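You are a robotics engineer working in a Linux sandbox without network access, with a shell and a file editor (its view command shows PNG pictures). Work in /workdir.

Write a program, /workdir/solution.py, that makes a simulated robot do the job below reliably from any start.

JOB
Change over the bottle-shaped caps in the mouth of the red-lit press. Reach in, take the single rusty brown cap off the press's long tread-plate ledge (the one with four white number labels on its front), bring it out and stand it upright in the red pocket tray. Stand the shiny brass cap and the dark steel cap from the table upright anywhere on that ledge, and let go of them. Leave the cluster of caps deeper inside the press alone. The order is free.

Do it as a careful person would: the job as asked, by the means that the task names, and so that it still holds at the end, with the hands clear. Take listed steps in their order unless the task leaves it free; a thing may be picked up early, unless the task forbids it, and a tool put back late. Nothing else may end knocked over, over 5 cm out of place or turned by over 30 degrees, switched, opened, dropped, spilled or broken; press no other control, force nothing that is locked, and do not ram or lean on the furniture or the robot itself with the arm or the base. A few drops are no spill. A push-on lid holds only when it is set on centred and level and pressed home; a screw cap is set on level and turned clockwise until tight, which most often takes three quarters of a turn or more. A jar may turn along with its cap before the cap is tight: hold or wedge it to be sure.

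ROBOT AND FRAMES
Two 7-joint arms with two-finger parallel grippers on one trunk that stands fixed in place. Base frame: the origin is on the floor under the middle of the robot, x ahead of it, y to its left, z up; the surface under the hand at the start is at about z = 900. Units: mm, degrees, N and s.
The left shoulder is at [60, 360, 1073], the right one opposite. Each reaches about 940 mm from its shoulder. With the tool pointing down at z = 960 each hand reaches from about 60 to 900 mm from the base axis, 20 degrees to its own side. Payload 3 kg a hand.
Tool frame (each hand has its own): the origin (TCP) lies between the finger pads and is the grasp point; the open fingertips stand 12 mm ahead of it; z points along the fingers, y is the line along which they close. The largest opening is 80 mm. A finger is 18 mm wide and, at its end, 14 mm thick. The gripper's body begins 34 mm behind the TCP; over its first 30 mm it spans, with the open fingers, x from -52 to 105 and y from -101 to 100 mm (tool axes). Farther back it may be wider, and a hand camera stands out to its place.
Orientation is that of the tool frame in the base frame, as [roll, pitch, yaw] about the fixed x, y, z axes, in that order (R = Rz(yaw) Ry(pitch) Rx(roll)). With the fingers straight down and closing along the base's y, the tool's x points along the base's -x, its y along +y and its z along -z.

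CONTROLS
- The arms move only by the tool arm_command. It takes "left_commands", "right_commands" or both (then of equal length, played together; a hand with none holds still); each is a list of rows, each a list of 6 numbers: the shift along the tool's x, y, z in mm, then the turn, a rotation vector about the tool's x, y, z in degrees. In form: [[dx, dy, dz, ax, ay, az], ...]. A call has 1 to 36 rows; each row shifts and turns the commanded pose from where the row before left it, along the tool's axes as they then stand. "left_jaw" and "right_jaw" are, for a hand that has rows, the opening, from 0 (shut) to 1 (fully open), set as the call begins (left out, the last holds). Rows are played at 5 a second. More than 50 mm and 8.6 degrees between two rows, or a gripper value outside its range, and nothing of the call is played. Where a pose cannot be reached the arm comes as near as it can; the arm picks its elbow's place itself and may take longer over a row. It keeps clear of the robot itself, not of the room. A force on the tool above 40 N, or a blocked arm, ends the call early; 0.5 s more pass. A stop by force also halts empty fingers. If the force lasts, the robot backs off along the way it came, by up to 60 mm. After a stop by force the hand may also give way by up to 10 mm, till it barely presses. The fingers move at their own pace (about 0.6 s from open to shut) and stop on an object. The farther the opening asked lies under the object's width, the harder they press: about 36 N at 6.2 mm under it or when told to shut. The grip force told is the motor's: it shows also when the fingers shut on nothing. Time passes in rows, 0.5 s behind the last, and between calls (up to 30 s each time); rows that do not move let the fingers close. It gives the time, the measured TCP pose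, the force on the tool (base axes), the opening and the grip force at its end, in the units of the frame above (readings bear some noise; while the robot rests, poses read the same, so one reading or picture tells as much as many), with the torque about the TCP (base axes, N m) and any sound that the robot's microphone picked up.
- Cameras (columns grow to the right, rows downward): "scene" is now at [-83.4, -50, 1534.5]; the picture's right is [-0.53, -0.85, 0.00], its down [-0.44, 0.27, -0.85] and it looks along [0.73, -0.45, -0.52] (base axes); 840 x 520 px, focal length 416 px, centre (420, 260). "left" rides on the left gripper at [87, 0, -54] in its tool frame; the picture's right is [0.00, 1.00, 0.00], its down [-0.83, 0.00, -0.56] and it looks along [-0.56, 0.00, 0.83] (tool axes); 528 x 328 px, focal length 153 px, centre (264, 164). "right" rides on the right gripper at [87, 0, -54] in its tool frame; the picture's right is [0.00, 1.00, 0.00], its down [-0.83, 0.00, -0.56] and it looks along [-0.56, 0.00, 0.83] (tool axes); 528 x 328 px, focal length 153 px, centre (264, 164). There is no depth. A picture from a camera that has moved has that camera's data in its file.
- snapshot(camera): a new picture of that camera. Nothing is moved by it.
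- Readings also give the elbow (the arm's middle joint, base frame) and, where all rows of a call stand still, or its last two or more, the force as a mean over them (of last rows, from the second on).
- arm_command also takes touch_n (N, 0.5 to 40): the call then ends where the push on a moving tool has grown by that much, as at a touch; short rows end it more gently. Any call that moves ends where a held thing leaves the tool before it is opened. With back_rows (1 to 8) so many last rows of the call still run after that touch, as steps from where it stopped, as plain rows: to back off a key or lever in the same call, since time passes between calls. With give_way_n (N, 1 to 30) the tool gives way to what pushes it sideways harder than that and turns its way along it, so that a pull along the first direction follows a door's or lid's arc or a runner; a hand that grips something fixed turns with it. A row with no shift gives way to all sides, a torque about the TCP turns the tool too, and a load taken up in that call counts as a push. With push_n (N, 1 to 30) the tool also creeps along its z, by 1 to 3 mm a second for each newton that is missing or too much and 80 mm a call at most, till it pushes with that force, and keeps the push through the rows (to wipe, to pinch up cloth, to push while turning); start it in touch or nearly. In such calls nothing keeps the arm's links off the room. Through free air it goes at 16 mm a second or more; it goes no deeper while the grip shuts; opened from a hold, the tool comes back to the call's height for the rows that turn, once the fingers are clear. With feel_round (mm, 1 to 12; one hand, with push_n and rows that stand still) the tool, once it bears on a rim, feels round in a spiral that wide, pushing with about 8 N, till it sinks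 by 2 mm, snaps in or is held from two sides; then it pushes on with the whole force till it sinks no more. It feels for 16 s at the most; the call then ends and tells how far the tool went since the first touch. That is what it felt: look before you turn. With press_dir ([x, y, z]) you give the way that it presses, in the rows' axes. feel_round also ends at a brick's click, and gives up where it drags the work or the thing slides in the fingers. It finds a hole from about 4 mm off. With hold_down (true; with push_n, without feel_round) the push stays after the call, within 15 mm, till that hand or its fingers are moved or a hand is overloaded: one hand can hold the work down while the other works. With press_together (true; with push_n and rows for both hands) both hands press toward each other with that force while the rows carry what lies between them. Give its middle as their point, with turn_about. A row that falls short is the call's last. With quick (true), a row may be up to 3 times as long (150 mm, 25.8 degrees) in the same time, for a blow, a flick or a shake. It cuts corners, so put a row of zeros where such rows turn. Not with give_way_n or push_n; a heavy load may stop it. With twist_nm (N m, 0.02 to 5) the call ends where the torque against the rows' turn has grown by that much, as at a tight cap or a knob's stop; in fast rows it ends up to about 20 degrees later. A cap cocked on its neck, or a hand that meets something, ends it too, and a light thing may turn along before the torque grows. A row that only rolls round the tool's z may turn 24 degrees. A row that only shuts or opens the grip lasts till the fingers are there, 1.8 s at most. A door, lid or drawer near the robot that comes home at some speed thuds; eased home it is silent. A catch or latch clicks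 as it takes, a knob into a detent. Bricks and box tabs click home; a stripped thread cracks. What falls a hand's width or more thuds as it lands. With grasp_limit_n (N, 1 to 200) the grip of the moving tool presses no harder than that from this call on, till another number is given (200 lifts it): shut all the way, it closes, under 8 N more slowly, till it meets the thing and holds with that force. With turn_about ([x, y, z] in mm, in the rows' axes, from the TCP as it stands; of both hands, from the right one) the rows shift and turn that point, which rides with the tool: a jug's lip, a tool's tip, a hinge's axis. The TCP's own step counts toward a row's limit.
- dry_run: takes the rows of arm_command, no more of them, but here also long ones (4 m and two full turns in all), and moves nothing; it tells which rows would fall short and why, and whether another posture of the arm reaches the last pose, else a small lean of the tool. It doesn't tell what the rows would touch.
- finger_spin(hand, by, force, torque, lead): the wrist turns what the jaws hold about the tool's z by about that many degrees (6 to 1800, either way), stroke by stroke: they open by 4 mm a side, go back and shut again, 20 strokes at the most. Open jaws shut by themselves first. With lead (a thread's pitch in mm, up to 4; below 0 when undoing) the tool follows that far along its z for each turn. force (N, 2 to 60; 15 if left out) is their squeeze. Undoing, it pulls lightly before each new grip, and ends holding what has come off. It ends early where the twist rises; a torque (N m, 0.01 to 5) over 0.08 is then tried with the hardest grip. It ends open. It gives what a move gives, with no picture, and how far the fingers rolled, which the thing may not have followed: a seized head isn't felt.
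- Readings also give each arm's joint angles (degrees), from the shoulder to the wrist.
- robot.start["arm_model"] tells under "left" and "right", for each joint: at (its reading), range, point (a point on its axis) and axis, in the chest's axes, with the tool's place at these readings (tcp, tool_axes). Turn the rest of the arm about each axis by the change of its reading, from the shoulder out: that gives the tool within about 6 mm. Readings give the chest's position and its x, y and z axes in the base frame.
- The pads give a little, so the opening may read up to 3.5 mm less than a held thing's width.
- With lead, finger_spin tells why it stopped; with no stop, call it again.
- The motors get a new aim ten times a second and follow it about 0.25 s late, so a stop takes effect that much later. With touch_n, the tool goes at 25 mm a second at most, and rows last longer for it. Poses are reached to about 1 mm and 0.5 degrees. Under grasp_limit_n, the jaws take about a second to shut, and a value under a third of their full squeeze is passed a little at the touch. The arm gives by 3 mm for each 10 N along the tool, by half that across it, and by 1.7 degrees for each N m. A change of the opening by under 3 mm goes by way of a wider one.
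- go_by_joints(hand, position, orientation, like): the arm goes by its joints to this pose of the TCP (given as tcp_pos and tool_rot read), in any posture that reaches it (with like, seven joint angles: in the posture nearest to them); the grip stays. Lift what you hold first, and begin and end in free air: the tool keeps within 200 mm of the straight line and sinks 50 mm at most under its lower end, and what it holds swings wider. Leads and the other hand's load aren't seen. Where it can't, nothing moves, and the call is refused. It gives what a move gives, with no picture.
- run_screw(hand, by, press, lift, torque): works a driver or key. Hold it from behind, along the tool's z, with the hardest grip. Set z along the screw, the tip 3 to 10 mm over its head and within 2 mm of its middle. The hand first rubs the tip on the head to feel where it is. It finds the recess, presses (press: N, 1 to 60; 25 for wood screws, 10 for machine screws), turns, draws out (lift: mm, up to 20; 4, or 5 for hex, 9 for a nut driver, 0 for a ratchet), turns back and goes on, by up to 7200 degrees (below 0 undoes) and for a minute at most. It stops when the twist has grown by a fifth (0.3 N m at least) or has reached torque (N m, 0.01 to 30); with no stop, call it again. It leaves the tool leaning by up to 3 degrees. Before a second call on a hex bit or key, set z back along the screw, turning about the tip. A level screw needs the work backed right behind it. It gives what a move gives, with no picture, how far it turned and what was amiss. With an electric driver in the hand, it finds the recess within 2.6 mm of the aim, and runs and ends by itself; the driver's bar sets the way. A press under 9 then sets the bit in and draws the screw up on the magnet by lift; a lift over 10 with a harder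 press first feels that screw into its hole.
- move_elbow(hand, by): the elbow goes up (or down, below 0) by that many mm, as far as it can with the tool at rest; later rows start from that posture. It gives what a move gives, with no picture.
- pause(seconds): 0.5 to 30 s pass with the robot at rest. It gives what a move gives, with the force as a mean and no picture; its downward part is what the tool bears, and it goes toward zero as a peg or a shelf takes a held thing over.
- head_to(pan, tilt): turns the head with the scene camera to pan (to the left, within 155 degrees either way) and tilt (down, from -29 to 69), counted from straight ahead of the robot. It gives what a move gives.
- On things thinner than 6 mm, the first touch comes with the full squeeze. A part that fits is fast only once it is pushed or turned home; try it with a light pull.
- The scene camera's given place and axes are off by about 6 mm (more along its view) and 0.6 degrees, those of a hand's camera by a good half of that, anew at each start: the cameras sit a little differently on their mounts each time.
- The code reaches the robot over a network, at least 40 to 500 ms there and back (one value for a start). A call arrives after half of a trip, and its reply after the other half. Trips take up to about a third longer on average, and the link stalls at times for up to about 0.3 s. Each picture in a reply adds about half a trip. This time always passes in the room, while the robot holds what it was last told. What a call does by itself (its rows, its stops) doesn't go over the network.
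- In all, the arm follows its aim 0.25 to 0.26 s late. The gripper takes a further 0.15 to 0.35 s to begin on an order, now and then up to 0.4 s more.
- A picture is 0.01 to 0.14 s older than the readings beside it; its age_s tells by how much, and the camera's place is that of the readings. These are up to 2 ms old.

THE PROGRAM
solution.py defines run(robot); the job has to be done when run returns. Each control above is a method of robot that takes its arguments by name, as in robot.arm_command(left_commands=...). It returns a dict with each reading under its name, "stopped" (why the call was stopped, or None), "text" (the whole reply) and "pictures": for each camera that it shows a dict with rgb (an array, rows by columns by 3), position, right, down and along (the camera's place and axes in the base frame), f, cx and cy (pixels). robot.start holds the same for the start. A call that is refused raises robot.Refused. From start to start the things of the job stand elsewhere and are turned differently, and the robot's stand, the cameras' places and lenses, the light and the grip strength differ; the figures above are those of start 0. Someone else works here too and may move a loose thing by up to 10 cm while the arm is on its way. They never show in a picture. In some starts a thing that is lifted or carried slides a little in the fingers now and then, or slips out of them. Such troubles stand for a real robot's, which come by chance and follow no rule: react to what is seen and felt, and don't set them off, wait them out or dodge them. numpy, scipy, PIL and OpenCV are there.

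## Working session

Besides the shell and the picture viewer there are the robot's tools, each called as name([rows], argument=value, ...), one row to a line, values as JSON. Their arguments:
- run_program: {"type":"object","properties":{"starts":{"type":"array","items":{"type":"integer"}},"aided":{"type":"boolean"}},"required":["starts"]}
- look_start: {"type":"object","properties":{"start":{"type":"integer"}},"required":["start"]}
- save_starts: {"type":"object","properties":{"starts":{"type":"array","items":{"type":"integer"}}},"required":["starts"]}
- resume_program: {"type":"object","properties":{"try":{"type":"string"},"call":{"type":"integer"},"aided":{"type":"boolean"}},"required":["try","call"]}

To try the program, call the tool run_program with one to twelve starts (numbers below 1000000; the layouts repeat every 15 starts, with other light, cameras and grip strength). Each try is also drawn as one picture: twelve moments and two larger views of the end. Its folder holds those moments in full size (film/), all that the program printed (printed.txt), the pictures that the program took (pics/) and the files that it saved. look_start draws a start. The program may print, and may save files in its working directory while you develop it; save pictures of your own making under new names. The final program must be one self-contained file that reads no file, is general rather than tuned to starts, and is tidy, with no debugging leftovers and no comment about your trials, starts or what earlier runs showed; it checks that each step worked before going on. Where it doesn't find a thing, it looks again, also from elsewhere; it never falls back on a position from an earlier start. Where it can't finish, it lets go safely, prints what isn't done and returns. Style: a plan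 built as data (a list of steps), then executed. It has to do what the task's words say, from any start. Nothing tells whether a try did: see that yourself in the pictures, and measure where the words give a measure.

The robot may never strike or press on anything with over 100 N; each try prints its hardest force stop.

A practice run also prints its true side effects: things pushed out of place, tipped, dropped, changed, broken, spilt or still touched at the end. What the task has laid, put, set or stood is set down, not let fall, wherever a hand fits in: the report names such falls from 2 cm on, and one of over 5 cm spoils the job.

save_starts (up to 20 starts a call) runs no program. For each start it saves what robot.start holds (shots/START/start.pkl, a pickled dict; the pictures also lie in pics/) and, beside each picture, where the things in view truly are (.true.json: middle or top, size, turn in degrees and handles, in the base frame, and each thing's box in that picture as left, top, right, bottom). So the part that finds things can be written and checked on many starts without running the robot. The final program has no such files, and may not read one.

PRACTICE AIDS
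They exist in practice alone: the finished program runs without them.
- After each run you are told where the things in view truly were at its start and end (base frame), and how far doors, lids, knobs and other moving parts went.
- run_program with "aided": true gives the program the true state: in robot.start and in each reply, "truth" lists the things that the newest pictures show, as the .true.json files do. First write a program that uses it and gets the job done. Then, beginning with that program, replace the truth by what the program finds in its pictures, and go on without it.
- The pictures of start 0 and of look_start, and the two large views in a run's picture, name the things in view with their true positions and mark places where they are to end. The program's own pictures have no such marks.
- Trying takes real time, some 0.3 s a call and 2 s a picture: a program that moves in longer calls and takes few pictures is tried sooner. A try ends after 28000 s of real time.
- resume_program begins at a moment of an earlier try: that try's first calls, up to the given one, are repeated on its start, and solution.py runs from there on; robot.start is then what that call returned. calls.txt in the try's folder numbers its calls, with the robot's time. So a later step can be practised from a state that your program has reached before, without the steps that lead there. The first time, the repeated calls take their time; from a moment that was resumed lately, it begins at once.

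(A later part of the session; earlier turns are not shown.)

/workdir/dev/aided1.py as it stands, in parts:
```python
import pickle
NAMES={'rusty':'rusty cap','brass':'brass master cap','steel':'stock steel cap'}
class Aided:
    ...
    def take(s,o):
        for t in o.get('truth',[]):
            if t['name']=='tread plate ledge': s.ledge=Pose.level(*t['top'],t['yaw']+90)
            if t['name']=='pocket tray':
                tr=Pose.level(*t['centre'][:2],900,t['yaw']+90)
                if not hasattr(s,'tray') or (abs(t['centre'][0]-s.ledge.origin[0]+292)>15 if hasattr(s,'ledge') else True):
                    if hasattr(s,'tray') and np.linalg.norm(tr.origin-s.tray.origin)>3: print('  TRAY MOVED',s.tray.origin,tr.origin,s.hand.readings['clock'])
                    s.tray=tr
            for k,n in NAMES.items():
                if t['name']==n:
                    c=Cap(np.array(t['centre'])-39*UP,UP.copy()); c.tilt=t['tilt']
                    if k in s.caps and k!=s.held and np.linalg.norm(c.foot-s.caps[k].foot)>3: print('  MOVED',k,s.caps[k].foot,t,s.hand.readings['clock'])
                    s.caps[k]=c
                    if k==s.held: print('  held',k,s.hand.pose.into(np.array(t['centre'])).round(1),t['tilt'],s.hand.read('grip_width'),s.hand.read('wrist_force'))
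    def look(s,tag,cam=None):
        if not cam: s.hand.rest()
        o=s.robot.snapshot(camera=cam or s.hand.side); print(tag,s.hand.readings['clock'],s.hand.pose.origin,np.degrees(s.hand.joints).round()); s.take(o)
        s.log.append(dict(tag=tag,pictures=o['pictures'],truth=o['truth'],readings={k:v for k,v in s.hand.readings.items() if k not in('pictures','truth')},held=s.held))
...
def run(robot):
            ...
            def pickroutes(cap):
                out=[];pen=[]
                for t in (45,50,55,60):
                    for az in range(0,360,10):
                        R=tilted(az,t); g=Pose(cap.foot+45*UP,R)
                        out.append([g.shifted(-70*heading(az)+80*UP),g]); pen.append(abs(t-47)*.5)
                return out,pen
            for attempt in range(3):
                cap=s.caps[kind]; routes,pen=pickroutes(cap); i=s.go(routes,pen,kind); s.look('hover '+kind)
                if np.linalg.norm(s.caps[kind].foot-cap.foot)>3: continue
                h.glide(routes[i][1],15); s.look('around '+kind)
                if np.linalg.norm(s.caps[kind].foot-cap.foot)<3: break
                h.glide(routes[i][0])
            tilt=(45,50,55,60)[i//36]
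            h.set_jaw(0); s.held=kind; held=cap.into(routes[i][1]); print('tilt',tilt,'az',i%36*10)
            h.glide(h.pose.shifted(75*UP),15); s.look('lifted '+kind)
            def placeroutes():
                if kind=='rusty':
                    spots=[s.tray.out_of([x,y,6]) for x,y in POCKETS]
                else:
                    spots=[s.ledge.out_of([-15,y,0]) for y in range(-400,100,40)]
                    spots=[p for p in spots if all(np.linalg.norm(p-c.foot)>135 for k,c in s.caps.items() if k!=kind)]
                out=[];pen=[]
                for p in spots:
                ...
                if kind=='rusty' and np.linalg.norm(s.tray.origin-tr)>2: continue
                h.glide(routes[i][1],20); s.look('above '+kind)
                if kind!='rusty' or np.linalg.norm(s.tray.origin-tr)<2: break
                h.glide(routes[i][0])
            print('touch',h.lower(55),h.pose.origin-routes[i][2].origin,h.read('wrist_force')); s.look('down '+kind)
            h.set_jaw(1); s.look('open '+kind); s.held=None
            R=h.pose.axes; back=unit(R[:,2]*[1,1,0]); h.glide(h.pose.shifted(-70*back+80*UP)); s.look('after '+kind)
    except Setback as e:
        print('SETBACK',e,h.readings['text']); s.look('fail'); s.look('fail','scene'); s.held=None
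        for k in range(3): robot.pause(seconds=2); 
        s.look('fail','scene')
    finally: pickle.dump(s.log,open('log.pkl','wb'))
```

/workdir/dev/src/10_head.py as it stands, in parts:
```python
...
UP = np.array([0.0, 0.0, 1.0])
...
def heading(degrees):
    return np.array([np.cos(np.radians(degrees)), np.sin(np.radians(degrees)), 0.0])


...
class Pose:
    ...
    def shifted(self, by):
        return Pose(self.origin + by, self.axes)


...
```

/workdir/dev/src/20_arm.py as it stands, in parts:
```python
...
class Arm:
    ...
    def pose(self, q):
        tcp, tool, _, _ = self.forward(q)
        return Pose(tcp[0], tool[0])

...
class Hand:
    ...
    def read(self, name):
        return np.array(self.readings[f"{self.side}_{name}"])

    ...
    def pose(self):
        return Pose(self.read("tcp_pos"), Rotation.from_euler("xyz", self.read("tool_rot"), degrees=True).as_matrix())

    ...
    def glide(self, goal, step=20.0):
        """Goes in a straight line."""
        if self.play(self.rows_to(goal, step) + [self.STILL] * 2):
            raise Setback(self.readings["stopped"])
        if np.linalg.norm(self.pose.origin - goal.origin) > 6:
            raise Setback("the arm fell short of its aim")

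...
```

run_program(starts=[0,6], aided=true)

```text
start 0: the program ran to its end; ended at 169 s after 103 calls; force stops 0; side effects: none; picture: runs/005_start0/film.png
truly, at the start (base frame, mm): rusty cap middle [953.0, -471.0, 1205.0], turned -89.0 degrees; pocket tray middle [415.0, -480.0, 915.0], turned -90.0 degrees; brass master cap middle [376.0, -324.0, 939.0], turned 42.0 degrees; tread plate ledge top [905.0, -150.0, 1166.0], turned -90.0 degrees; stock steel cap middle [418.0, -185.0, 939.0], turned 136.0 degrees
truly, at the end (base frame, mm): rusty cap middle [447.0, -542.0, 945.0], turned 76.0 degrees; pocket tray middle [415.0, -480.0, 915.0], turned -90.0 degrees; brass master cap middle [890.0, -230.0, 1205.0], turned 152.0 degrees; tread plate ledge top [905.0, -150.0, 1166.0], turned -90.0 degrees; stock steel cap middle [891.0, -390.0, 1205.0], turned -94.0 degrees; ring lift switch middle [260.0, 540.0, 987.0], turned to 0.0 degrees (shut 0.0, open 60.0); right start button middle [535.0, -405.0, 962.0], slid to -0.0 (shut 0.0, open 4.0); inner right reject bin middle [1066.0, -278.0, 967.0], turned -90.0 degrees; right reject bin middle [1066.0, -535.0, 967.0], turned -90.0 degrees; waiting steel cap middle [1240.0, -537.0, 1239.0], turned 145.0 degrees
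truly, parts that move: ring lift switch turns from 0 (shut) to 60 (open) degrees: 0 at the start, 0 to 0 on the way, 0 at the end; right start button slides from 0 (shut) to 4 (open) mm: -0 at the start, -0 to -0 on the way, -0 at the end; parts scale tare button slides from 0 (shut) to 2 (open) mm: -0 at the start, -0 to -0 on the way, -0 at the end; right pin carriage slides from 0 (shut) to 485 (open) mm: 215 at the start, 215 to 215 on the way, 215 at the end; right press ram slides from 0 (shut) to 92 (open) mm: 0.1 at the start, 0.1 to 0.1 on the way, 0.1 at the end; left start button slides from 0 (shut) to 4 (open) mm: -0 at the start, -0 to -0 on the way, -0 at the end; inner right press ram slides from 0 (shut) to 92 (open) mm: 0.1 at the start, 0.1 to 0.1 on the way, 0.1 at the end
  0.3  2.4] 0 80.0 [0.2 0.  0. ]
after rusty 81.4 [ 515.3 -559.7 1031.3] [-34.  35.  18.  79. -11. 127.  -0.]
   go 30.2 25 1
hover brass 86.2 [ 399.6 -258.3 1025.1] [  8.  -9.  23. 137. -24.  88. -32.]
around brass 90.7 [ 375.1 -324.1  943.9] [  5.  -9.  19. 151. -30.  74. -30.]
tilt 45 az 250
lifted brass 96.7 [ 376.6 -323.4 1020.5] [  6. -18.  18. 147. -26.  84. -37.]
  held brass [-4.3 -0.2  3.5] 0 36.3 [ 0.1  0.3 -1.6]
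   go 12.5 59 1
before brass 103.7 [ 815.1 -229.8 1321. ] [  -5.   18.   20.   77.  -21.   43. -159.]
  held brass [-4.3  0.2  2.8] 0 36.3 [ 0.2  0.2 -3. ]
above brass 107.5 [ 889.7 -230.1 1255. ] [  -2.   34.   18.   61.  -25.   43. -159.]
  held brass [-4.  -0.1  3. ] 0 36.3 [-0.3  0.2 -2.2]
  MOVED rusty [ 447. -542.  906.] {'name': 'rusty cap', 'centre': [1050.0, 0.0, 943.0], 'size': [37.0, 36.0, 78.0], 'yaw': 8.0, 'tilt': 0, 'foot_top_z': [904.0, 982.0]} 107.5
touch True [ 0.   0.  -0.9] [ 0.5 -0.4  0.1]
down brass 115.1 [ 890.  -230.  1210.1] [  -2.   34.   17.   68.  -26.   36. -156.]
  MOVED rusty [1050.    0.  904.] {'name': 'rusty cap', 'centre': [447.0, -542.0, 945.0], 'size': [37.0, 36.0, 78.0], 'yaw': 76.0, 'tilt': 0, 'foot_top_z': [906.0, 984.0]} 115.1
  held brass [-4.3  0.   2.9] 0 36.3 [0.1 0.6 0.3]
open brass 118.9 [ 890.6 -230.1 1209.9] [  -2.   34.   17.   68.  -26.   36. -157.]
  held brass [-3.9 -0.1  3. ] 0 79.4 [-0.2  0.6 -0.9]
after brass 123.0 [ 820.3 -230.3 1290.5] [  -6.   18.   20.   81.  -22.   39. -158.]
   go 7.5 23 2
hover steel 130.8 [ 463.5 -131.3 1025.4] [  3.  19.  36. 104. -18. 106.  -6.]
around steel 135.2 [ 417.7 -183.7  943.8] [ -1.  14.  34. 124. -18.  90.  -7.]
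tilt 45 az 230
lifted steel 141.4 [ 417.7 -185.4 1017.8] [ -1.   6.  35. 120. -15.  99. -11.]
  held steel [-2.8  0.2  4. ] 0 36.4 [-0.1  0.3 -2.5]
   go 11.9 31 1
before steel 149.1 [ 814.8 -389.8 1320.7] [ -26.   16.   28.   81.   -9.   40. -178.]
  held steel [-3.2  0.2  3.5] 0 36.4 [-0.3  0.3 -1.4]
above steel 153.0 [ 890.5 -390.9 1256.3] [ -19.   32.   25.   66.  -16.   39. -175.]
  held steel [-3.4  0.1  4.1] 0 36.4 [ 0.1  0.5 -1.7]
touch True [ 0.1  0.2 -0.9] [ 0.2  0.4 -0.4]
down steel 160.7 [ 890.1 -389.7 1210.1] [ -18.   32.   21.   74.  -15.   32. -175.]
  held steel [-3.   0.3  4.2] 0 36.4 [ 0.1  0.4 -0.2]
open steel 164.7 [ 890.8 -389.5 1209.8] [ -18.   32.   21.   73.  -15.   32. -175.]
  held steel [-3.3  0.5  3.5] 0 79.7 [ 0.1  0.  -0.6]
after steel 168.7 [ 820.9 -389.4 1289.4] [ -24.   16.   25.   85.   -8.   35. -178.]

start 6: the program ran to its end; ended at 63 s after 38 calls; force stops 0; side effects: cap rusty is still touched; picture: runs/005_start6/film.png
truly, at the start (base frame, mm): rusty cap middle [905.0, 313.0, 1205.0], turned -112.0 degrees; pocket tray middle [316.0, 320.0, 915.0], turned -90.0 degrees; brass master cap middle [298.0, 488.0, 939.0], turned 33.0 degrees; tread plate ledge top [905.0, 650.0, 1166.0], turned -90.0 degrees; stock steel cap middle [339.0, 584.0, 939.0], turned -177.0 degrees; breaker box door middle [587.0, -722.0, 1102.0], turned to 0.0 degrees (shut 0.0, open 115.0); wash pan middle [515.0, -350.0, 948.0], turned -90.0 degrees
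truly, at the end (base frame, mm): rusty cap middle [905.0, 313.0, 1265.0], turned -112.0 degrees; pocket tray middle [316.0, 320.0, 915.0], turned -90.0 degrees; tread plate ledge top [905.0, 650.0, 1166.0], turned -90.0 degrees; stock steel cap middle [339.0, 584.0, 939.0], turned -177.0 degrees; waiting steel cap middle [1240.0, 263.0, 1239.0], turned 145.0 degrees; waiting steel cap middle [1252.0, 223.0, 1239.0], turned 67.0 degrees; right reject bin middle [1066.0, 265.0, 967.0], turned -90.0 degrees; breaker box door middle [587.0, -722.0, 1102.0], turned to 0.0 degrees (shut 0.0, open 115.0); right pin carriage middle [1285.0, 264.0, 1172.0], slid to 215.0 (shut 0.0, open 485.0); waiting steel cap middle [1292.0, 214.0, 1239.0], turned 96.0 degrees; inner right reject bin middle [1066.0, 522.0, 967.0], turned -90.0 degrees; right press ram middle [1280.0, 254.0, 1450.0], slid to 0.1 (shut 0.0, open 92.0); wash pan middle [515.0, -350.0, 948.0], turned -90.0 degrees
truly, parts that move: breaker box door turns from 0 (shut) to 115 (open) degrees: 0 at the start, 0 to 0 on the way, 0 at the end; right start button slides from 0 (shut) to 4 (open) mm: -0 at the start, -0 to -0 on the way, -0 at the end; gauge plunger slides from 0 (shut) to 32 (open) mm: -0 at the start, -0 to -0 on the way, -0 at the end; parts scale tare button slides from 0 (shut) to 2 (open) mm: -0 at the start, -0 to -0 on the way, -0 at the end; right pin carriage slides from 0 (shut) to 485 (open) mm: 215 at the start, 215 to 215 on the way, 215 at the end; right press ram slides from 0 (shut) to 92 (open) mm: 0.1 at the start, 0.1 to 0.1 on the way, 0.1 at the end
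0.0 [ 354.9  403.6 1428.9] [  5. -32.  -7.  94.  -4. 118.  -3.]
   go 3.1 0 1
tray 5.6 [ 385.   320.2 1145.1] [  5. -26.   0. 131.   2.  98.   5.]
  TRAY MOVED [316. 320. 900.] [514. 190. 900.] 5.6
   go 36.4 5 1
tray 10.2 [ 572.8  149.1 1021.5] [ 10.  21.  17.  96. -10.  91.  -6.]
  TRAY MOVED [514. 190. 900.] [316. 320. 900.] 10.2
  TRAY MOVED [316. 320. 900.] [514. 190. 900.] 10.2
   go 7.7 0 1
tray 15.1 [ 538.1  257.2 1021.4] [ -1.  -2.   5. 129.  29.  64.  58.]
  TRAY MOVED [514. 190. 900.] [316. 320. 900.] 15.1
  TRAY MOVED [316. 320. 900.] [514. 190. 900.] 15.1
   go 36.9 5 2
tray 20.7 [596.3 247.5 971.5] [-0. 29.  3. 94. 25. 96. 31.]
  TRAY MOVED [514. 190. 900.] [316. 320. 900.] 20.7
  TRAY MOVED [316. 320. 900.] [514. 190. 900.] 20.7
   go 20.2 0 1
ledge 31.1 [ 679.6  509.9 1316.6] [  54.  -24.  -63.  120.  -21.   11. -181.]
  TRAY MOVED [514. 190. 900.] [316. 320. 900.] 31.1
   go 3.8 0 1
ledge 35.4 [ 679.4  320.1 1316.4] [  52.  -18.  -47.  120.  -53.   15. -137.]
   go 15.9 3 1
hover rusty 40.5 [ 844.5  278.4 1291.4] [  42.   34.  -49.   65.   -1.   53. -142.]
around rusty 45.4 [ 905.4  311.9 1210. ] [  30.   46.  -42.   56.    4.   48. -144.]
tilt 45 az 30
SETBACK the arm fell short of its aim clock: 50.7
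left_tcp_pos: [905.3, 312.9, 1269.7]
left_tool_rot: [179.9, -44.8, 30.0]
left_wrist_force: [0.0, -0.6, -1.7]
left_wrist_torque: [0.02, 0.0, 0.04]
left_grip_width: 35.6
left_grasp_force: 21.8
left_joint angles: [19.6, 53.7, -39.4, 28.1, 7.7, 65.1, -145.7]
left_elbow: [351.9, 311.5, 1207.1]
left hand out of reach, approached as far as the arm can: row 5 (row 5: the arm is stretched; short by 16.0 mm and 0.0 degrees)
right_tcp_pos: [467.0, -463.8, 1364.8]
right_tool_rot: [180.0, 0.0, -180.0]
right_wrist_force: [0.7, 0.2, -0.3]
right_wrist_torque: [0.0, -0.05, -0.03]
right_grip_width: 79.8
right_grasp_force: 0.0
right_joint angles: [-14.6, -18.3, 0.2, 94.3, 0.1, 104.0, -14.4]
right_elbow: [41.8, -353.7, 1398.1]
left joints allow a turn about the tool's z of: [60.0, -270.0]
chest position: [0.0, 0.0, 1073.0]
chest axes: [[1.0, 0.0, -0.0001], [0.0, 1.0, -0.0001], [0.0001, 0.0001, 1.0]]
head pan, tilt: [35.8, 35.0]
fail 52.1 [ 905.3  312.9 1269.8] [  20.   54.  -40.   28.    8.   65. -146.]
  held rusty [-3.5 -0.2  3.3] 0 35.6 [-0.2  0.1 -1.5]
fail 52.1 [ 905.3  312.9 1269.8] [  20.   54.  -40.   28.    8.   65. -146.]
  held rusty [-3.5 -0.2  3.3] 0 35.6 [-0.2  0.1 -1.5]
fail 52.1 [ 905.3  312.9 1269.8] [  20.   54.  -40.   28.    8.   65. -146.]
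```

```bash
cd /workdir/dev/src; python3 - <<'E'
s=open('../aided1.py').read()
s=s.replace("import pickle\n","import pickle,builtins\nLOG=open('log.txt','w')\ndef print(*a):\n    builtins.print(*a,file=LOG,flush=True)\n    if any(k in str(a[0]) for k in ('MOVED','SETBACK')): builtins.print(str(a)[:300])\n")
s=s.replace("(abs(t['centre'][0]-s.ledge.origin[0]+292)>15 if hasattr(s,'ledge') else True)","np.linalg.norm(tr.origin-s.tray.origin)<130")
s=s.replace("if t['name']==n:","if t['name']==n and not (t['centre'][0]>1000 and t['centre'][2]<1100):")
s=s.replace("out.append([g.shifted(-70*heading(az)+80*UP),g]);","hv=g.shifted(-70*heading(az)+80*UP); out.append([hv,g,g.shifted(42*UP),hv]);")
s=s.replace("h.glide(h.pose.shifted(75*UP),15); s.look","h.glide(routes[i][2],15); h.glide(routes[i][3],20); s.look")
s=s.replace("print('SETBACK',e,h.readings['text']); s.look('fail'); s.look('fail','scene'); s.held=None","print('SETBACK',e,h.readings['clock'],h.pose.origin,s.held);print(h.readings['text']); s.held=None; s.look('fail'); s.look('fail','scene')")
open('../aided1.py','w').write(s)
E
cat 10_head.py 20_arm.py ../aided1.py > /workdir/solution.py
```

```text
(no output)
```

run_program(starts=[1,2,3,4,5,6,7,8,9,10,11,13], aided=true)

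```text
start 1: the program ran to its end; ended at 205 s after 109 calls; force stops 0; side effects: cap rusty tipped; picture: runs/006_start1/film.png
truly, at the start (base frame, mm): rusty cap middle [892.0, -364.0, 1205.0], turned -46.0 degrees; pocket tray middle [317.0, -380.0, 915.0], turned -90.0 degrees; brass master cap middle [322.0, -202.0, 939.0], turned 148.0 degrees; tread plate ledge top [905.0, -50.0, 1166.0], turned -90.0 degrees; stock steel cap middle [347.0, 22.0, 939.0], turned 49.0 degrees; left start button middle [535.0, 205.0, 962.0], slid to -0.0 (shut 0.0, open 4.0)
truly, at the end (base frame, mm): rusty cap middle [393.0, -378.0, 942.0], turned 103.0 degrees; pocket tray middle [348.0, -444.0, 915.0], turned -89.0 degrees; brass master cap middle [890.0, -249.0, 1205.0], turned -62.0 degrees; tread plate ledge top [905.0, -50.0, 1166.0], turned -90.0 degrees; stock steel cap middle [890.0, -410.0, 1205.0], turned -121.0 degrees; right reject bin middle [1066.0, -435.0, 967.0], turned -90.0 degrees; waiting steel cap middle [1240.0, -437.0, 1239.0], turned 145.0 degrees; waiting steel cap middle [1252.0, -476.0, 1239.0], turned 67.0 degrees; right start button middle [535.0, -305.0, 962.0], slid to -0.0 (shut 0.0, open 4.0)
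truly, parts that move: left start button slides from 0 (shut) to 4 (open) mm: -0 at the start, -0 to -0 on the way, -0 at the end; right start button slides from 0 (shut) to 4 (open) mm: -0 at the start, -0 to -0 on the way, -0 at the end; gauge plunger slides from 0 (shut) to 32 (open) mm: -0 at the start, -0 to -0 on the way, -0 at the end; parts scale tare button slides from 0 (shut) to 2 (open) mm: -0 at the start, -0 to -0 on the way, -0 at the end; right pin carriage slides from 0 (shut) to 485 (open) mm: 215 at the start, 215 to 215 on the way, 215 at the end; right press ram slides from 0 (shut) to 92 (open) mm: 0.1 at the start, 0.1 to 0.1 on the way, 0.1 at the end; inner right press ram slides from 0 (shut) to 92 (open) mm: 0.1 at the start, 0.1 to 0.1 on the way, 0.1 at the end
('  TRAY MOVED', array([ 317., -380.,  900.]), array([ 348., -444.,  900.]), 25.3)
('  MOVED', 'rusty', array([ 386., -380.,  918.]), {'name': 'rusty cap', 'centre': [393.0, -378.0, 942.0], 'size': [37.0, 36.0, 78.0], 'yaw': 103.0, 'tilt': 73, 'foot_top_z': [907.0, 978.0]}, 88.2)

start 2: the program ran to its end; ended at 164 s after 109 calls; force stops 0; side effects: none; picture: runs/006_start2/film.png
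truly, at the start (base frame, mm): rusty cap middle [817.0, -343.0, 1205.0], turned -140.0 degrees; pocket tray middle [252.0, -330.0, 915.0], turned -90.0 degrees; brass master cap middle [268.0, -116.0, 939.0], turned 3.0 degrees; tread plate ledge top [855.0, 0.0, 1166.0], turned -90.0 degrees; stock steel cap middle [288.0, 16.0, 939.0], turned 164.0 degrees; right start button middle [485.0, -255.0, 962.0], slid to -0.0 (shut 0.0, open 4.0)
truly, at the end (base frame, mm): rusty cap middle [288.0, -459.0, 945.0], turned 25.0 degrees; pocket tray middle [257.0, -397.0, 915.0], turned -90.0 degrees; brass master cap middle [840.0, -280.0, 1205.0], turned -157.0 degrees; tread plate ledge top [855.0, 0.0, 1166.0], turned -90.0 degrees; stock steel cap middle [840.0, -120.0, 1205.0], turned 14.0 degrees; inner right reject bin middle [1016.0, -128.0, 967.0], turned -90.0 degrees
truly, parts that move: right start button slides from 0 (shut) to 4 (open) mm: -0 at the start, -0 to -0 on the way, -0 at the end; parts scale tare button slides from 0 (shut) to 2 (open) mm: -0 at the start, -0 to -0 on the way, -0 at the end; right pin carriage slides from 0 (shut) to 485 (open) mm: 215 at the start, 215 to 215 on the way, 215 at the end; left start button slides from 0 (shut) to 4 (open) mm: -0 at the start, -0 to -0 on the way, -0 at the end; inner right press ram slides from 0 (shut) to 92 (open) mm: 0.1 at the start, 0.1 to 0.1 on the way, 0.1 at the end
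('  TRAY MOVED', array([ 252., -330.,  900.]), array([ 257., -397.,  900.]), 20.3)

start 3: the program ran to its end; ended at 174 s after 110 calls; force stops 0; side effects: none; picture: runs/006_start3/film.png
truly, at the start (base frame, mm): rusty cap middle [880.0, -410.0, 1205.0], turned -14.0 degrees; pocket tray middle [346.0, -430.0, 915.0], turned -90.0 degrees; brass master cap middle [311.0, -165.0, 939.0], turned -63.0 degrees; tread plate ledge top [855.0, -100.0, 1166.0], turned -90.0 degrees; stock steel cap middle [354.0, -22.0, 939.0], turned -49.0 degrees
truly, at the end (base frame, mm): rusty cap middle [376.0, -491.0, 945.0], turned 161.0 degrees; pocket tray middle [346.0, -430.0, 915.0], turned -90.0 degrees; brass master cap middle [839.0, -220.0, 1205.0], turned 127.0 degrees; tread plate ledge top [855.0, -100.0, 1166.0], turned -90.0 degrees; stock steel cap middle [842.0, -380.0, 1205.0], turned 150.0 degrees; waiting steel cap middle [1189.0, -487.0, 1239.0], turned 145.0 degrees; right start button middle [485.0, -355.0, 962.0], slid to -0.0 (shut 0.0, open 4.0); right reject bin middle [1016.0, -485.0, 967.0], turned -90.0 degrees; ring lift switch middle [211.0, 590.0, 987.0], turned to 0.0 degrees (shut 0.0, open 60.0); inner right reject bin middle [1016.0, -228.0, 967.0], turned -90.0 degrees
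truly, parts that move: ring lift switch turns from 0 (shut) to 60 (open) degrees: 0 at the start, 0 to 0 on the way, 0 at the end; right start button slides from 0 (shut) to 4 (open) mm: -0 at the start, -0 to -0 on the way, -0 at the end; gauge plunger slides from 0 (shut) to 32 (open) mm: -0 at the start, -0 to -0 on the way, -0 at the end; parts scale tare button slides from 0 (shut) to 2 (open) mm: -0 at the start, -0 to -0 on the way, -0 at the end; right pin carriage slides from 0 (shut) to 485 (open) mm: 215 at the start, 215 to 215 on the way, 215 at the end; right press ram slides from 0 (shut) to 92 (open) mm: 0.1 at the start, 0.1 to 0.1 on the way, 0.1 at the end; left start button slides from 0 (shut) to 4 (open) mm: -0 at the start, -0 to -0 on the way, -0 at the end; inner right press ram slides from 0 (shut) to 92 (open) mm: 0.1 at the start, 0.1 to 0.1 on the way, 0.1 at the end

start 4: the program ran to its end; ended at 98 s after 66 calls; force stops 0; side effects: cap master tipped; picture: runs/006_start4/film.png
truly, at the start (base frame, mm): rusty cap middle [895.0, -418.0, 1205.0], turned -116.0 degrees; pocket tray middle [287.0, -430.0, 915.0], turned -90.0 degrees; brass master cap middle [283.0, -273.0, 939.0], turned -45.0 degrees; tread plate ledge top [855.0, -100.0, 1166.0], turned -90.0 degrees; stock steel cap middle [320.0, -11.0, 939.0], turned -152.0 degrees; left start button middle [485.0, 155.0, 962.0], slid to -0.0 (shut 0.0, open 4.0)
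truly, at the end (base frame, mm): rusty cap middle [316.0, -428.0, 945.0], turned 71.0 degrees; pocket tray middle [287.0, -430.0, 915.0], turned -90.0 degrees; brass master cap middle [291.0, -217.0, 918.0], turned 53.0 degrees; tread plate ledge top [855.0, -100.0, 1166.0], turned -90.0 degrees; stock steel cap middle [320.0, -11.0, 939.0], turned -152.0 degrees; scouring sponge middle [467.0, -210.0, 916.0]; right start button middle [485.0, -355.0, 962.0], slid to -0.0 (shut 0.0, open 4.0); pocket tray middle [485.0, -560.0, 915.0], turned -93.0 degrees; ring lift switch middle [210.0, 590.0, 987.0], turned to 0.0 degrees (shut 0.0, open 60.0)
truly, parts that move: left start button slides from 0 (shut) to 4 (open) mm: -0 at the start, -0 to -0 on the way, -0 at the end; ring lift switch turns from 0 (shut) to 60 (open) degrees: 0 at the start, 0 to 0 on the way, 0 at the end; right start button slides from 0 (shut) to 4 (open) mm: -0 at the start, -0 to -0 on the way, -0 at the end; gauge plunger slides from 0 (shut) to 32 (open) mm: -0 at the start, -0 to -0 on the way, -0 at the end; parts scale tare button slides from 0 (shut) to 2 (open) mm: -0 at the start, -0 to -0 on the way, -0 at the end; right pin carriage slides from 0 (shut) to 485 (open) mm: 215 at the start, 215 to 215 on the way, 215 at the end; right press ram slides from 0 (shut) to 92 (open) mm: 0.1 at the start, 0.1 to 0.1 on the way, 0.1 at the end; inner right press ram slides from 0 (shut) to 92 (open) mm: 0.1 at the start, 0.1 to 0.1 on the way, 0.1 at the end
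('SETBACK', Setback('stopped in row 1 (right hand): the held thing left the tool; the commanded pose is now the measured one'), 87.3, array([ 282.3, -273.1,  986.7]), 'brass')
('  MOVED', 'brass', array([ 283., -273.,  900.]), {'name': 'brass master cap', 'centre': [291.0, -217.0, 918.0], 'size': [37.0, 36.0, 78.0], 'yaw': 53.0, 'tilt': 90, 'foot_top_z': [892.0, 943.0]}, 88.5)

start 5: the program ran to its end; ended at 197 s after 109 calls; force stops 0; side effects: none; picture: runs/006_start5/film.png
truly, at the start (base frame, mm): rusty cap middle [829.0, -411.0, 1205.0], turned 97.0 degrees; pocket tray middle [363.0, -430.0, 915.0], turned -90.0 degrees; brass master cap middle [365.0, -223.0, 939.0], turned 78.0 degrees; tread plate ledge top [855.0, -100.0, 1166.0], turned -90.0 degrees; stock steel cap middle [388.0, -112.0, 939.0], turned 34.0 degrees
truly, at the end (base frame, mm): rusty cap middle [394.0, -491.0, 945.0], turned -19.0 degrees; pocket tray middle [363.0, -430.0, 915.0], turned -90.0 degrees; brass master cap middle [842.0, -341.0, 1205.0], turned -62.0 degrees; tread plate ledge top [855.0, -100.0, 1166.0], turned -90.0 degrees; stock steel cap middle [840.0, -181.0, 1205.0], turned -126.0 degrees; inner right reject bin middle [1016.0, -228.0, 967.0], turned -90.0 degrees; scouring sponge middle [543.0, -210.0, 916.0]; ring lift switch middle [211.0, 590.0, 987.0], turned to 0.0 degrees (shut 0.0, open 60.0)
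truly, parts that move: ring lift switch turns from 0 (shut) to 60 (open) degrees: 0 at the start, 0 to 0 on the way, 0 at the end; right start button slides from 0 (shut) to 4 (open) mm: -0 at the start, -0 to -0 on the way, -0 at the end; parts scale tare button slides from 0 (shut) to 2 (open) mm: -0 at the start, -0 to -0 on the way, -0 at the end; right pin carriage slides from 0 (shut) to 485 (open) mm: 215 at the start, 215 to 215 on the way, 215 at the end; left start button slides from 0 (shut) to 4 (open) mm: -0 at the start, -0 to -0 on the way, -0 at the end; inner right press ram slides from 0 (shut) to 92 (open) mm: 0.1 at the start, 0.1 to 0.1 on the way, 0.1 at the end
('  MOVED', 'rusty', array([ 394., -491.,  906.]), {'name': 'rusty cap', 'centre': [1000.0, 50.0, 943.0], 'size': [37.0, 36.0, 78.0], 'yaw': 8.0, 'tilt': 0, 'foot_top_z': [904.0, 982.0]}, 178.7)
('  MOVED', 'rusty', array([1000.,   50.,  904.]), {'name': 'rusty cap', 'centre': [394.0, -491.0, 945.0], 'size': [37.0, 36.0, 78.0], 'yaw': -19.0, 'tilt': 0, 'foot_top_z': [906.0, 984.0]}, 186.7)

start 6: the program ran to its end; ended at 183 s after 105 calls; force stops 0; side effects: none; picture: runs/006_start6/film.png
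truly, at the start (base frame, mm): rusty cap middle [905.0, 313.0, 1205.0], turned -112.0 degrees; pocket tray middle [316.0, 320.0, 915.0], turned -90.0 degrees; brass master cap middle [298.0, 488.0, 939.0], turned 33.0 degrees; tread plate ledge top [905.0, 650.0, 1166.0], turned -90.0 degrees; stock steel cap middle [339.0, 584.0, 939.0], turned -177.0 degrees; breaker box door middle [587.0, -722.0, 1102.0], turned to 0.0 degrees (shut 0.0, open 115.0); wash pan middle [515.0, -350.0, 948.0], turned -90.0 degrees
truly, at the end (base frame, mm): rusty cap middle [329.0, 285.0, 945.0], turned 32.0 degrees; pocket tray middle [297.0, 222.0, 915.0], turned -90.0 degrees; brass master cap middle [891.0, 250.0, 1205.0], turned -88.0 degrees; tread plate ledge top [905.0, 650.0, 1166.0], turned -90.0 degrees; stock steel cap middle [890.0, 449.0, 1205.0], turned 52.0 degrees; breaker box door middle [587.0, -722.0, 1102.0], turned to 0.0 degrees (shut 0.0, open 115.0); inner right reject bin middle [1066.0, 522.0, 967.0], turned -90.0 degrees; waiting steel cap middle [1240.0, 263.0, 1239.0], turned 145.0 degrees; right start button middle [535.0, 395.0, 962.0], slid to -0.0 (shut 0.0, open 4.0); right reject bin middle [1066.0, 265.0, 967.0], turned -90.0 degrees; wash pan middle [515.0, -350.0, 948.0], turned -90.0 degrees
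truly, parts that move: breaker box door turns from 0 (shut) to 115 (open) degrees: 0 at the start, 0 to 0 on the way, 0 at the end; right start button slides from 0 (shut) to 4 (open) mm: -0 at the start, -0 to -0 on the way, -0 at the end; gauge plunger slides from 0 (shut) to 32 (open) mm: -0 at the start, -0 to -0 on the way, -0 at the end; parts scale tare button slides from 0 (shut) to 2 (open) mm: -0 at the start, -0 to -0 on the way, -0 at the end; right pin carriage slides from 0 (shut) to 485 (open) mm: 215 at the start, 215 to 215 on the way, 215 at the end; right press ram slides from 0 (shut) to 92 (open) mm: 0.1 at the start, 0.1 to 0.1 on the way, 0.1 at the end; left start button slides from 0 (shut) to 4 (open) mm: -0 at the start, -0 to -0 on the way, -0 at the end; inner right press ram slides from 0 (shut) to 92 (open) mm: 0.1 at the start, 0.1 to 0.1 on the way, 0.1 at the end
('  TRAY MOVED', array([316., 320., 900.]), array([297., 222., 900.]), 20.1)

start 7: the program ran to its end; ended at 56 s after 42 calls; force stops 0; side effects: cap rusty tipped; cap rusty was dropped, not set down; rusty cap was let fall 8 cm into its place; picture: runs/006_start7/film.png
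truly, at the start (base frame, mm): rusty cap middle [872.0, -483.0, 1205.0], turned -59.0 degrees; pocket tray middle [289.0, -480.0, 915.0], turned -90.0 degrees; brass master cap middle [290.0, -297.0, 939.0], turned 167.0 degrees; tread plate ledge top [855.0, -150.0, 1166.0], turned -90.0 degrees; stock steel cap middle [321.0, 18.0, 939.0], turned 143.0 degrees; left start button middle [485.0, 105.0, 962.0], slid to -0.0 (shut 0.0, open 4.0)
truly, at the end (base frame, mm): rusty cap middle [827.0, -449.0, 1184.0], turned -71.0 degrees; pocket tray middle [289.0, -480.0, 915.0], turned -90.0 degrees; brass master cap middle [290.0, -297.0, 939.0], turned 167.0 degrees; tread plate ledge top [855.0, -150.0, 1166.0], turned -90.0 degrees; stock steel cap middle [321.0, 18.0, 939.0], turned 143.0 degrees; waiting steel cap middle [1190.0, -537.0, 1239.0], turned 145.0 degrees; right reject bin middle [1016.0, -535.0, 967.0], turned -90.0 degrees; waiting steel cap middle [1218.0, -506.0, 1239.0], turned -72.0 degrees; waiting steel cap middle [1230.0, -546.0, 1239.0], turned -160.0 degrees; inner right reject bin middle [1016.0, -278.0, 967.0], turned -90.0 degrees
truly, parts that move: left start button slides from 0 (shut) to 4 (open) mm: -0 at the start, -0 to -0 on the way, -0 at the end; right start button slides from 0 (shut) to 4 (open) mm: -0 at the start, -0 to -0 on the way, -0 at the end; gauge plunger slides from 0 (shut) to 32 (open) mm: -0 at the start, -0 to -0 on the way, -0 at the end; parts scale tare button slides from 0 (shut) to 2 (open) mm: -0 at the start, -0 to -0 on the way, -0 at the end; right pin carriage slides from 0 (shut) to 485 (open) mm: 215 at the start, 215 to 215 on the way, 215 at the end; right press ram slides from 0 (shut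) to 92 (open) mm: 0.1 at the start, 0.1 to 0.1 on the way, 0.1 at the end
('SETBACK', Setback('stopped (right hand): the held thing left the tool; the commanded pose is now the measured one'), 45.8, array([ 802. , -471.8, 1291.9]), 'rusty')

start 8: the program ran to its end; ended at 152 s after 107 calls; force stops 0; side effects: none; picture: runs/006_start8/film.png
truly, at the start (base frame, mm): rusty cap middle [917.0, -368.0, 1205.0], turned -128.0 degrees; pocket tray middle [296.0, -380.0, 915.0], turned -90.0 degrees; brass master cap middle [292.0, -161.0, 939.0], turned -10.0 degrees; tread plate ledge top [905.0, -50.0, 1166.0], turned -90.0 degrees; stock steel cap middle [329.0, 158.0, 939.0], turned -79.0 degrees; left start button middle [535.0, 205.0, 962.0], slid to -0.0 (shut 0.0, open 4.0); right start button middle [535.0, -305.0, 962.0], slid to -0.0 (shut 0.0, open 4.0)
truly, at the end (base frame, mm): rusty cap middle [326.0, -381.0, 945.0], turned 37.0 degrees; pocket tray middle [296.0, -380.0, 915.0], turned -90.0 degrees; brass master cap middle [889.0, -210.0, 1205.0], turned 171.0 degrees; tread plate ledge top [905.0, -50.0, 1166.0], turned -90.0 degrees; stock steel cap middle [890.0, -370.0, 1205.0], turned 131.0 degrees; right reject bin middle [1066.0, -435.0, 967.0], turned -90.0 degrees; right start button middle [535.0, -305.0, 962.0], slid to -0.0 (shut 0.0, open 4.0)
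truly, parts that move: left start button slides from 0 (shut) to 4 (open) mm: -0 at the start, -0 to -0 on the way, -0 at the end; right start button slides from 0 (shut) to 4 (open) mm: -0 at the start, -0 to -0 on the way, -0 at the end; gauge plunger slides from 0 (shut) to 32 (open) mm: -0 at the start, -0 to -0 on the way, -0 at the end; parts scale tare button slides from 0 (shut) to 2 (open) mm: -0 at the start, -0 to -0 on the way, -0 at the end; right pin carriage slides from 0 (shut) to 485 (open) mm: 215 at the start, 215 to 215 on the way, 215 at the end; right press ram slides from 0 (shut) to 92 (open) mm: 0.1 at the start, 0.1 to 0.1 on the way, 0.1 at the end; inner right press ram slides from 0 (shut) to 92 (open) mm: 0.1 at the start, 0.1 to 0.1 on the way, 0.1 at the end

start 9: the program ran to its end; ended at 58 s after 42 calls; force stops 0; side effects: cap rusty tipped; picture: runs/006_start9/film.png
truly, at the start (base frame, mm): rusty cap middle [868.0, -413.0, 1205.0], turned 13.0 degrees; pocket tray middle [338.0, -424.0, 915.0], turned 65.0 degrees; brass master cap middle [342.0, -233.0, 939.0], turned -124.0 degrees; tread plate ledge top [855.0, -100.0, 1166.0], turned -90.0 degrees; stock steel cap middle [360.0, -116.0, 939.0], turned -139.0 degrees; right start button middle [485.0, -355.0, 962.0], slid to -0.0 (shut 0.0, open 4.0); left start button middle [485.0, 155.0, 962.0], slid to -0.0 (shut 0.0, open 4.0)
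truly, at the end (base frame, mm): rusty cap middle [564.0, -639.0, 943.0], turned 136.0 degrees; pocket tray middle [338.0, -424.0, 915.0], turned 65.0 degrees; brass master cap middle [342.0, -233.0, 939.0], turned -124.0 degrees; tread plate ledge top [855.0, -100.0, 1166.0], turned -90.0 degrees; stock steel cap middle [360.0, -116.0, 939.0], turned -139.0 degrees; right start button middle [485.0, -355.0, 962.0], slid to -0.0 (shut 0.0, open 4.0); scouring sponge middle [531.0, -210.0, 916.0]; pocket tray middle [546.0, -580.0, 915.0], turned -97.0 degrees; ring lift switch middle [211.0, 590.0, 987.0], turned to 0.0 degrees (shut 0.0, open 60.0)
truly, parts that move: right start button slides from 0 (shut) to 4 (open) mm: -0 at the start, -0 to -0 on the way, -0 at the end; left start button slides from 0 (shut) to 4 (open) mm: -0 at the start, -0 to -0 on the way, -0 at the end; parts scale tare button slides from 0 (shut) to 2 (open) mm: -0 at the start, -0 to -0 on the way, -0 at the end; right pin carriage slides from 0 (shut) to 485 (open) mm: 215 at the start, 215 to 215 on the way, 215 at the end; right press ram slides from 0 (shut) to 92 (open) mm: 0.1 at the start, 0.1 to 0.1 on the way, 0.1 at the end; ring lift switch turns from 0 (shut) to 60 (open) degrees: 0 at the start, 0 to 0 on the way, 0 at the end
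('SETBACK', Setback('stopped (right hand): the held thing left the tool; the commanded pose is now the measured one'), 48.5, array([ 637.3, -379.9, 1276.7]), 'rusty')
('  MOVED', 'rusty', array([ 799., -400., 1246.]), {'name': 'rusty cap', 'centre': [564.0, -639.0, 943.0], 'size': [37.0, 36.0, 78.0], 'yaw': 136.0, 'tilt': 93, 'foot_top_z': [920.0, 967.0]}, 49.5)

start 10: the program ran to its end; ended at 148 s after 108 calls; force stops 0; side effects: none; picture: runs/006_start10/film.png
truly, at the start (base frame, mm): rusty cap middle [835.0, -330.0, 1205.0], turned -90.0 degrees; pocket tray middle [279.0, -330.0, 915.0], turned -90.0 degrees; brass master cap middle [267.0, -120.0, 939.0], turned -131.0 degrees; tread plate ledge top [855.0, 0.0, 1166.0], turned -90.0 degrees; stock steel cap middle [311.0, 36.0, 939.0], turned 28.0 degrees
truly, at the end (base frame, mm): rusty cap middle [311.0, -391.0, 945.0], turned 90.0 degrees; pocket tray middle [279.0, -330.0, 915.0], turned -90.0 degrees; brass master cap middle [840.0, -240.0, 1205.0], turned -11.0 degrees; tread plate ledge top [855.0, 0.0, 1166.0], turned -90.0 degrees; stock steel cap middle [840.0, -79.0, 1205.0], turned -112.0 degrees; inner right reject bin middle [1016.0, -128.0, 967.0], turned -90.0 degrees
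truly, parts that move: right start button slides from 0 (shut) to 4 (open) mm: -0 at the start, -0 to -0 on the way, -0 at the end; gauge plunger slides from 0 (shut) to 32 (open) mm: -0 at the start, -0 to -0 on the way, -0 at the end; parts scale tare button slides from 0 (shut) to 2 (open) mm: -0 at the start, -0 to -0 on the way, -0 at the end; right pin carriage slides from 0 (shut) to 485 (open) mm: 215 at the start, 215 to 215 on the way, 215 at the end; right press ram slides from 0 (shut) to 92 (open) mm: 0.1 at the start, 0.1 to 0.1 on the way, 0.1 at the end; left start button slides from 0 (shut) to 4 (open) mm: -0 at the start, -0 to -0 on the way, -0 at the end; inner right press ram slides from 0 (shut) to 92 (open) mm: 0.1 at the start, 0.1 to 0.1 on the way, 0.1 at the end
('  MOVED', 'rusty', array([ 311., -391.,  906.]), {'name': 'rusty cap', 'centre': [1000.0, 150.0, 943.0], 'size': [37.0, 36.0, 78.0], 'yaw': 8.0, 'tilt': 0, 'foot_top_z': [904.0, 982.0]}, 134.3)
('  MOVED', 'rusty', array([1000.,  150.,  904.]), {'name': 'rusty cap', 'centre': [311.0, -391.0, 945.0], 'size': [37.0, 36.0, 78.0], 'yaw': 90.0, 'tilt': 0, 'foot_top_z': [906.0, 984.0]}, 141.3)

start 11: the program ran to its end; ended at 145 s after 97 calls; force stops 0; side effects: cap stock is still touched; picture: runs/006_start11/film.png
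truly, at the start (base frame, mm): rusty cap middle [912.0, -269.0, 1205.0], turned 46.0 degrees; pocket tray middle [282.0, -280.0, 915.0], turned -90.0 degrees; brass master cap middle [278.0, -72.0, 939.0], turned -82.0 degrees; tread plate ledge top [905.0, 50.0, 1166.0], turned -90.0 degrees; stock steel cap middle [302.0, 102.0, 939.0], turned 37.0 degrees
truly, at the end (base frame, mm): rusty cap middle [312.0, -342.0, 945.0], turned -134.0 degrees; pocket tray middle [282.0, -280.0, 915.0], turned -90.0 degrees; brass master cap middle [890.0, -230.0, 1205.0], turned 87.0 degrees; tread plate ledge top [905.0, 50.0, 1166.0], turned -90.0 degrees; stock steel cap middle [372.0, 90.0, 1019.0], turned 37.0 degrees; scouring sponge middle [462.0, -60.0, 916.0]; left start button middle [535.0, 305.0, 962.0], slid to -0.0 (shut 0.0, open 4.0); right start button middle [535.0, -205.0, 962.0], slid to -0.0 (shut 0.0, open 4.0)
truly, parts that move: right start button slides from 0 (shut) to 4 (open) mm: -0 at the start, -0 to -0 on the way, -0 at the end; gauge plunger slides from 0 (shut) to 32 (open) mm: -0 at the start, -0 to -0 on the way, -0 at the end; right pin carriage slides from 0 (shut) to 485 (open) mm: 215 at the start, 215 to 215 on the way, 215 at the end; right press ram slides from 0 (shut) to 92 (open) mm: 0.1 at the start, 0.1 to 0.1 on the way, 0.1 at the end; parts scale tare button slides from 0 (shut) to 2 (open) mm: -0 at the start, -0 to -0 on the way, -0 at the end; left start button slides from 0 (shut) to 4 (open) mm: -0 at the start, -0 to -0 on the way, -0 at the end
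('SETBACK', Setback('no way'), 134.2, array([ 372.8,   90.1, 1025.5]), 'steel')

start 13: the program ran to its end; ended at 178 s after 109 calls; force stops 0; side effects: none; picture: runs/006_start13/film.png
truly, at the start (base frame, mm): rusty cap middle [867.0, -273.0, 1205.0], turned -105.0 degrees; pocket tray middle [325.0, -280.0, 915.0], turned -90.0 degrees; brass master cap middle [289.0, -107.0, 939.0], turned 159.0 degrees; tread plate ledge top [905.0, 50.0, 1166.0], turned -90.0 degrees; stock steel cap middle [335.0, 203.0, 939.0], turned -154.0 degrees; right start button middle [535.0, -205.0, 962.0], slid to -0.0 (shut 0.0, open 4.0)
truly, at the end (base frame, mm): rusty cap middle [326.0, -402.0, 945.0], turned 104.0 degrees; pocket tray middle [297.0, -339.0, 915.0], turned -92.0 degrees; brass master cap middle [892.0, -270.0, 1205.0], turned -11.0 degrees; tread plate ledge top [905.0, 50.0, 1166.0], turned -90.0 degrees; stock steel cap middle [890.0, -111.0, 1205.0], turned 76.0 degrees; inner right reject bin middle [1066.0, -78.0, 967.0], turned -90.0 degrees; right start button middle [535.0, -205.0, 962.0], slid to -0.0 (shut 0.0, open 4.0)
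truly, parts that move: right start button slides from 0 (shut) to 4 (open) mm: -0 at the start, -0 to -0 on the way, -0 at the end; gauge plunger slides from 0 (shut) to 32 (open) mm: -0 at the start, -0 to -0 on the way, -0 at the end; parts scale tare button slides from 0 (shut) to 2 (open) mm: -0 at the start, -0 to -0 on the way, -0 at the end; right pin carriage slides from 0 (shut) to 485 (open) mm: 215 at the start, 215 to 215 on the way, 215 at the end; left start button slides from 0 (shut) to 4 (open) mm: -0 at the start, -0 to -0 on the way, -0 at the end; right press ram slides from 0 (shut) to 92 (open) mm: 0.1 at the start, 0.1 to 0.1 on the way, 0.1 at the end; inner right press ram slides from 0 (shut) to 92 (open) mm: 0.1 at the start, 0.1 to 0.1 on the way, 0.1 at the end
('  TRAY MOVED', array([ 325., -280.,  900.]), array([ 297., -339.,  900.]), 20.5)
```

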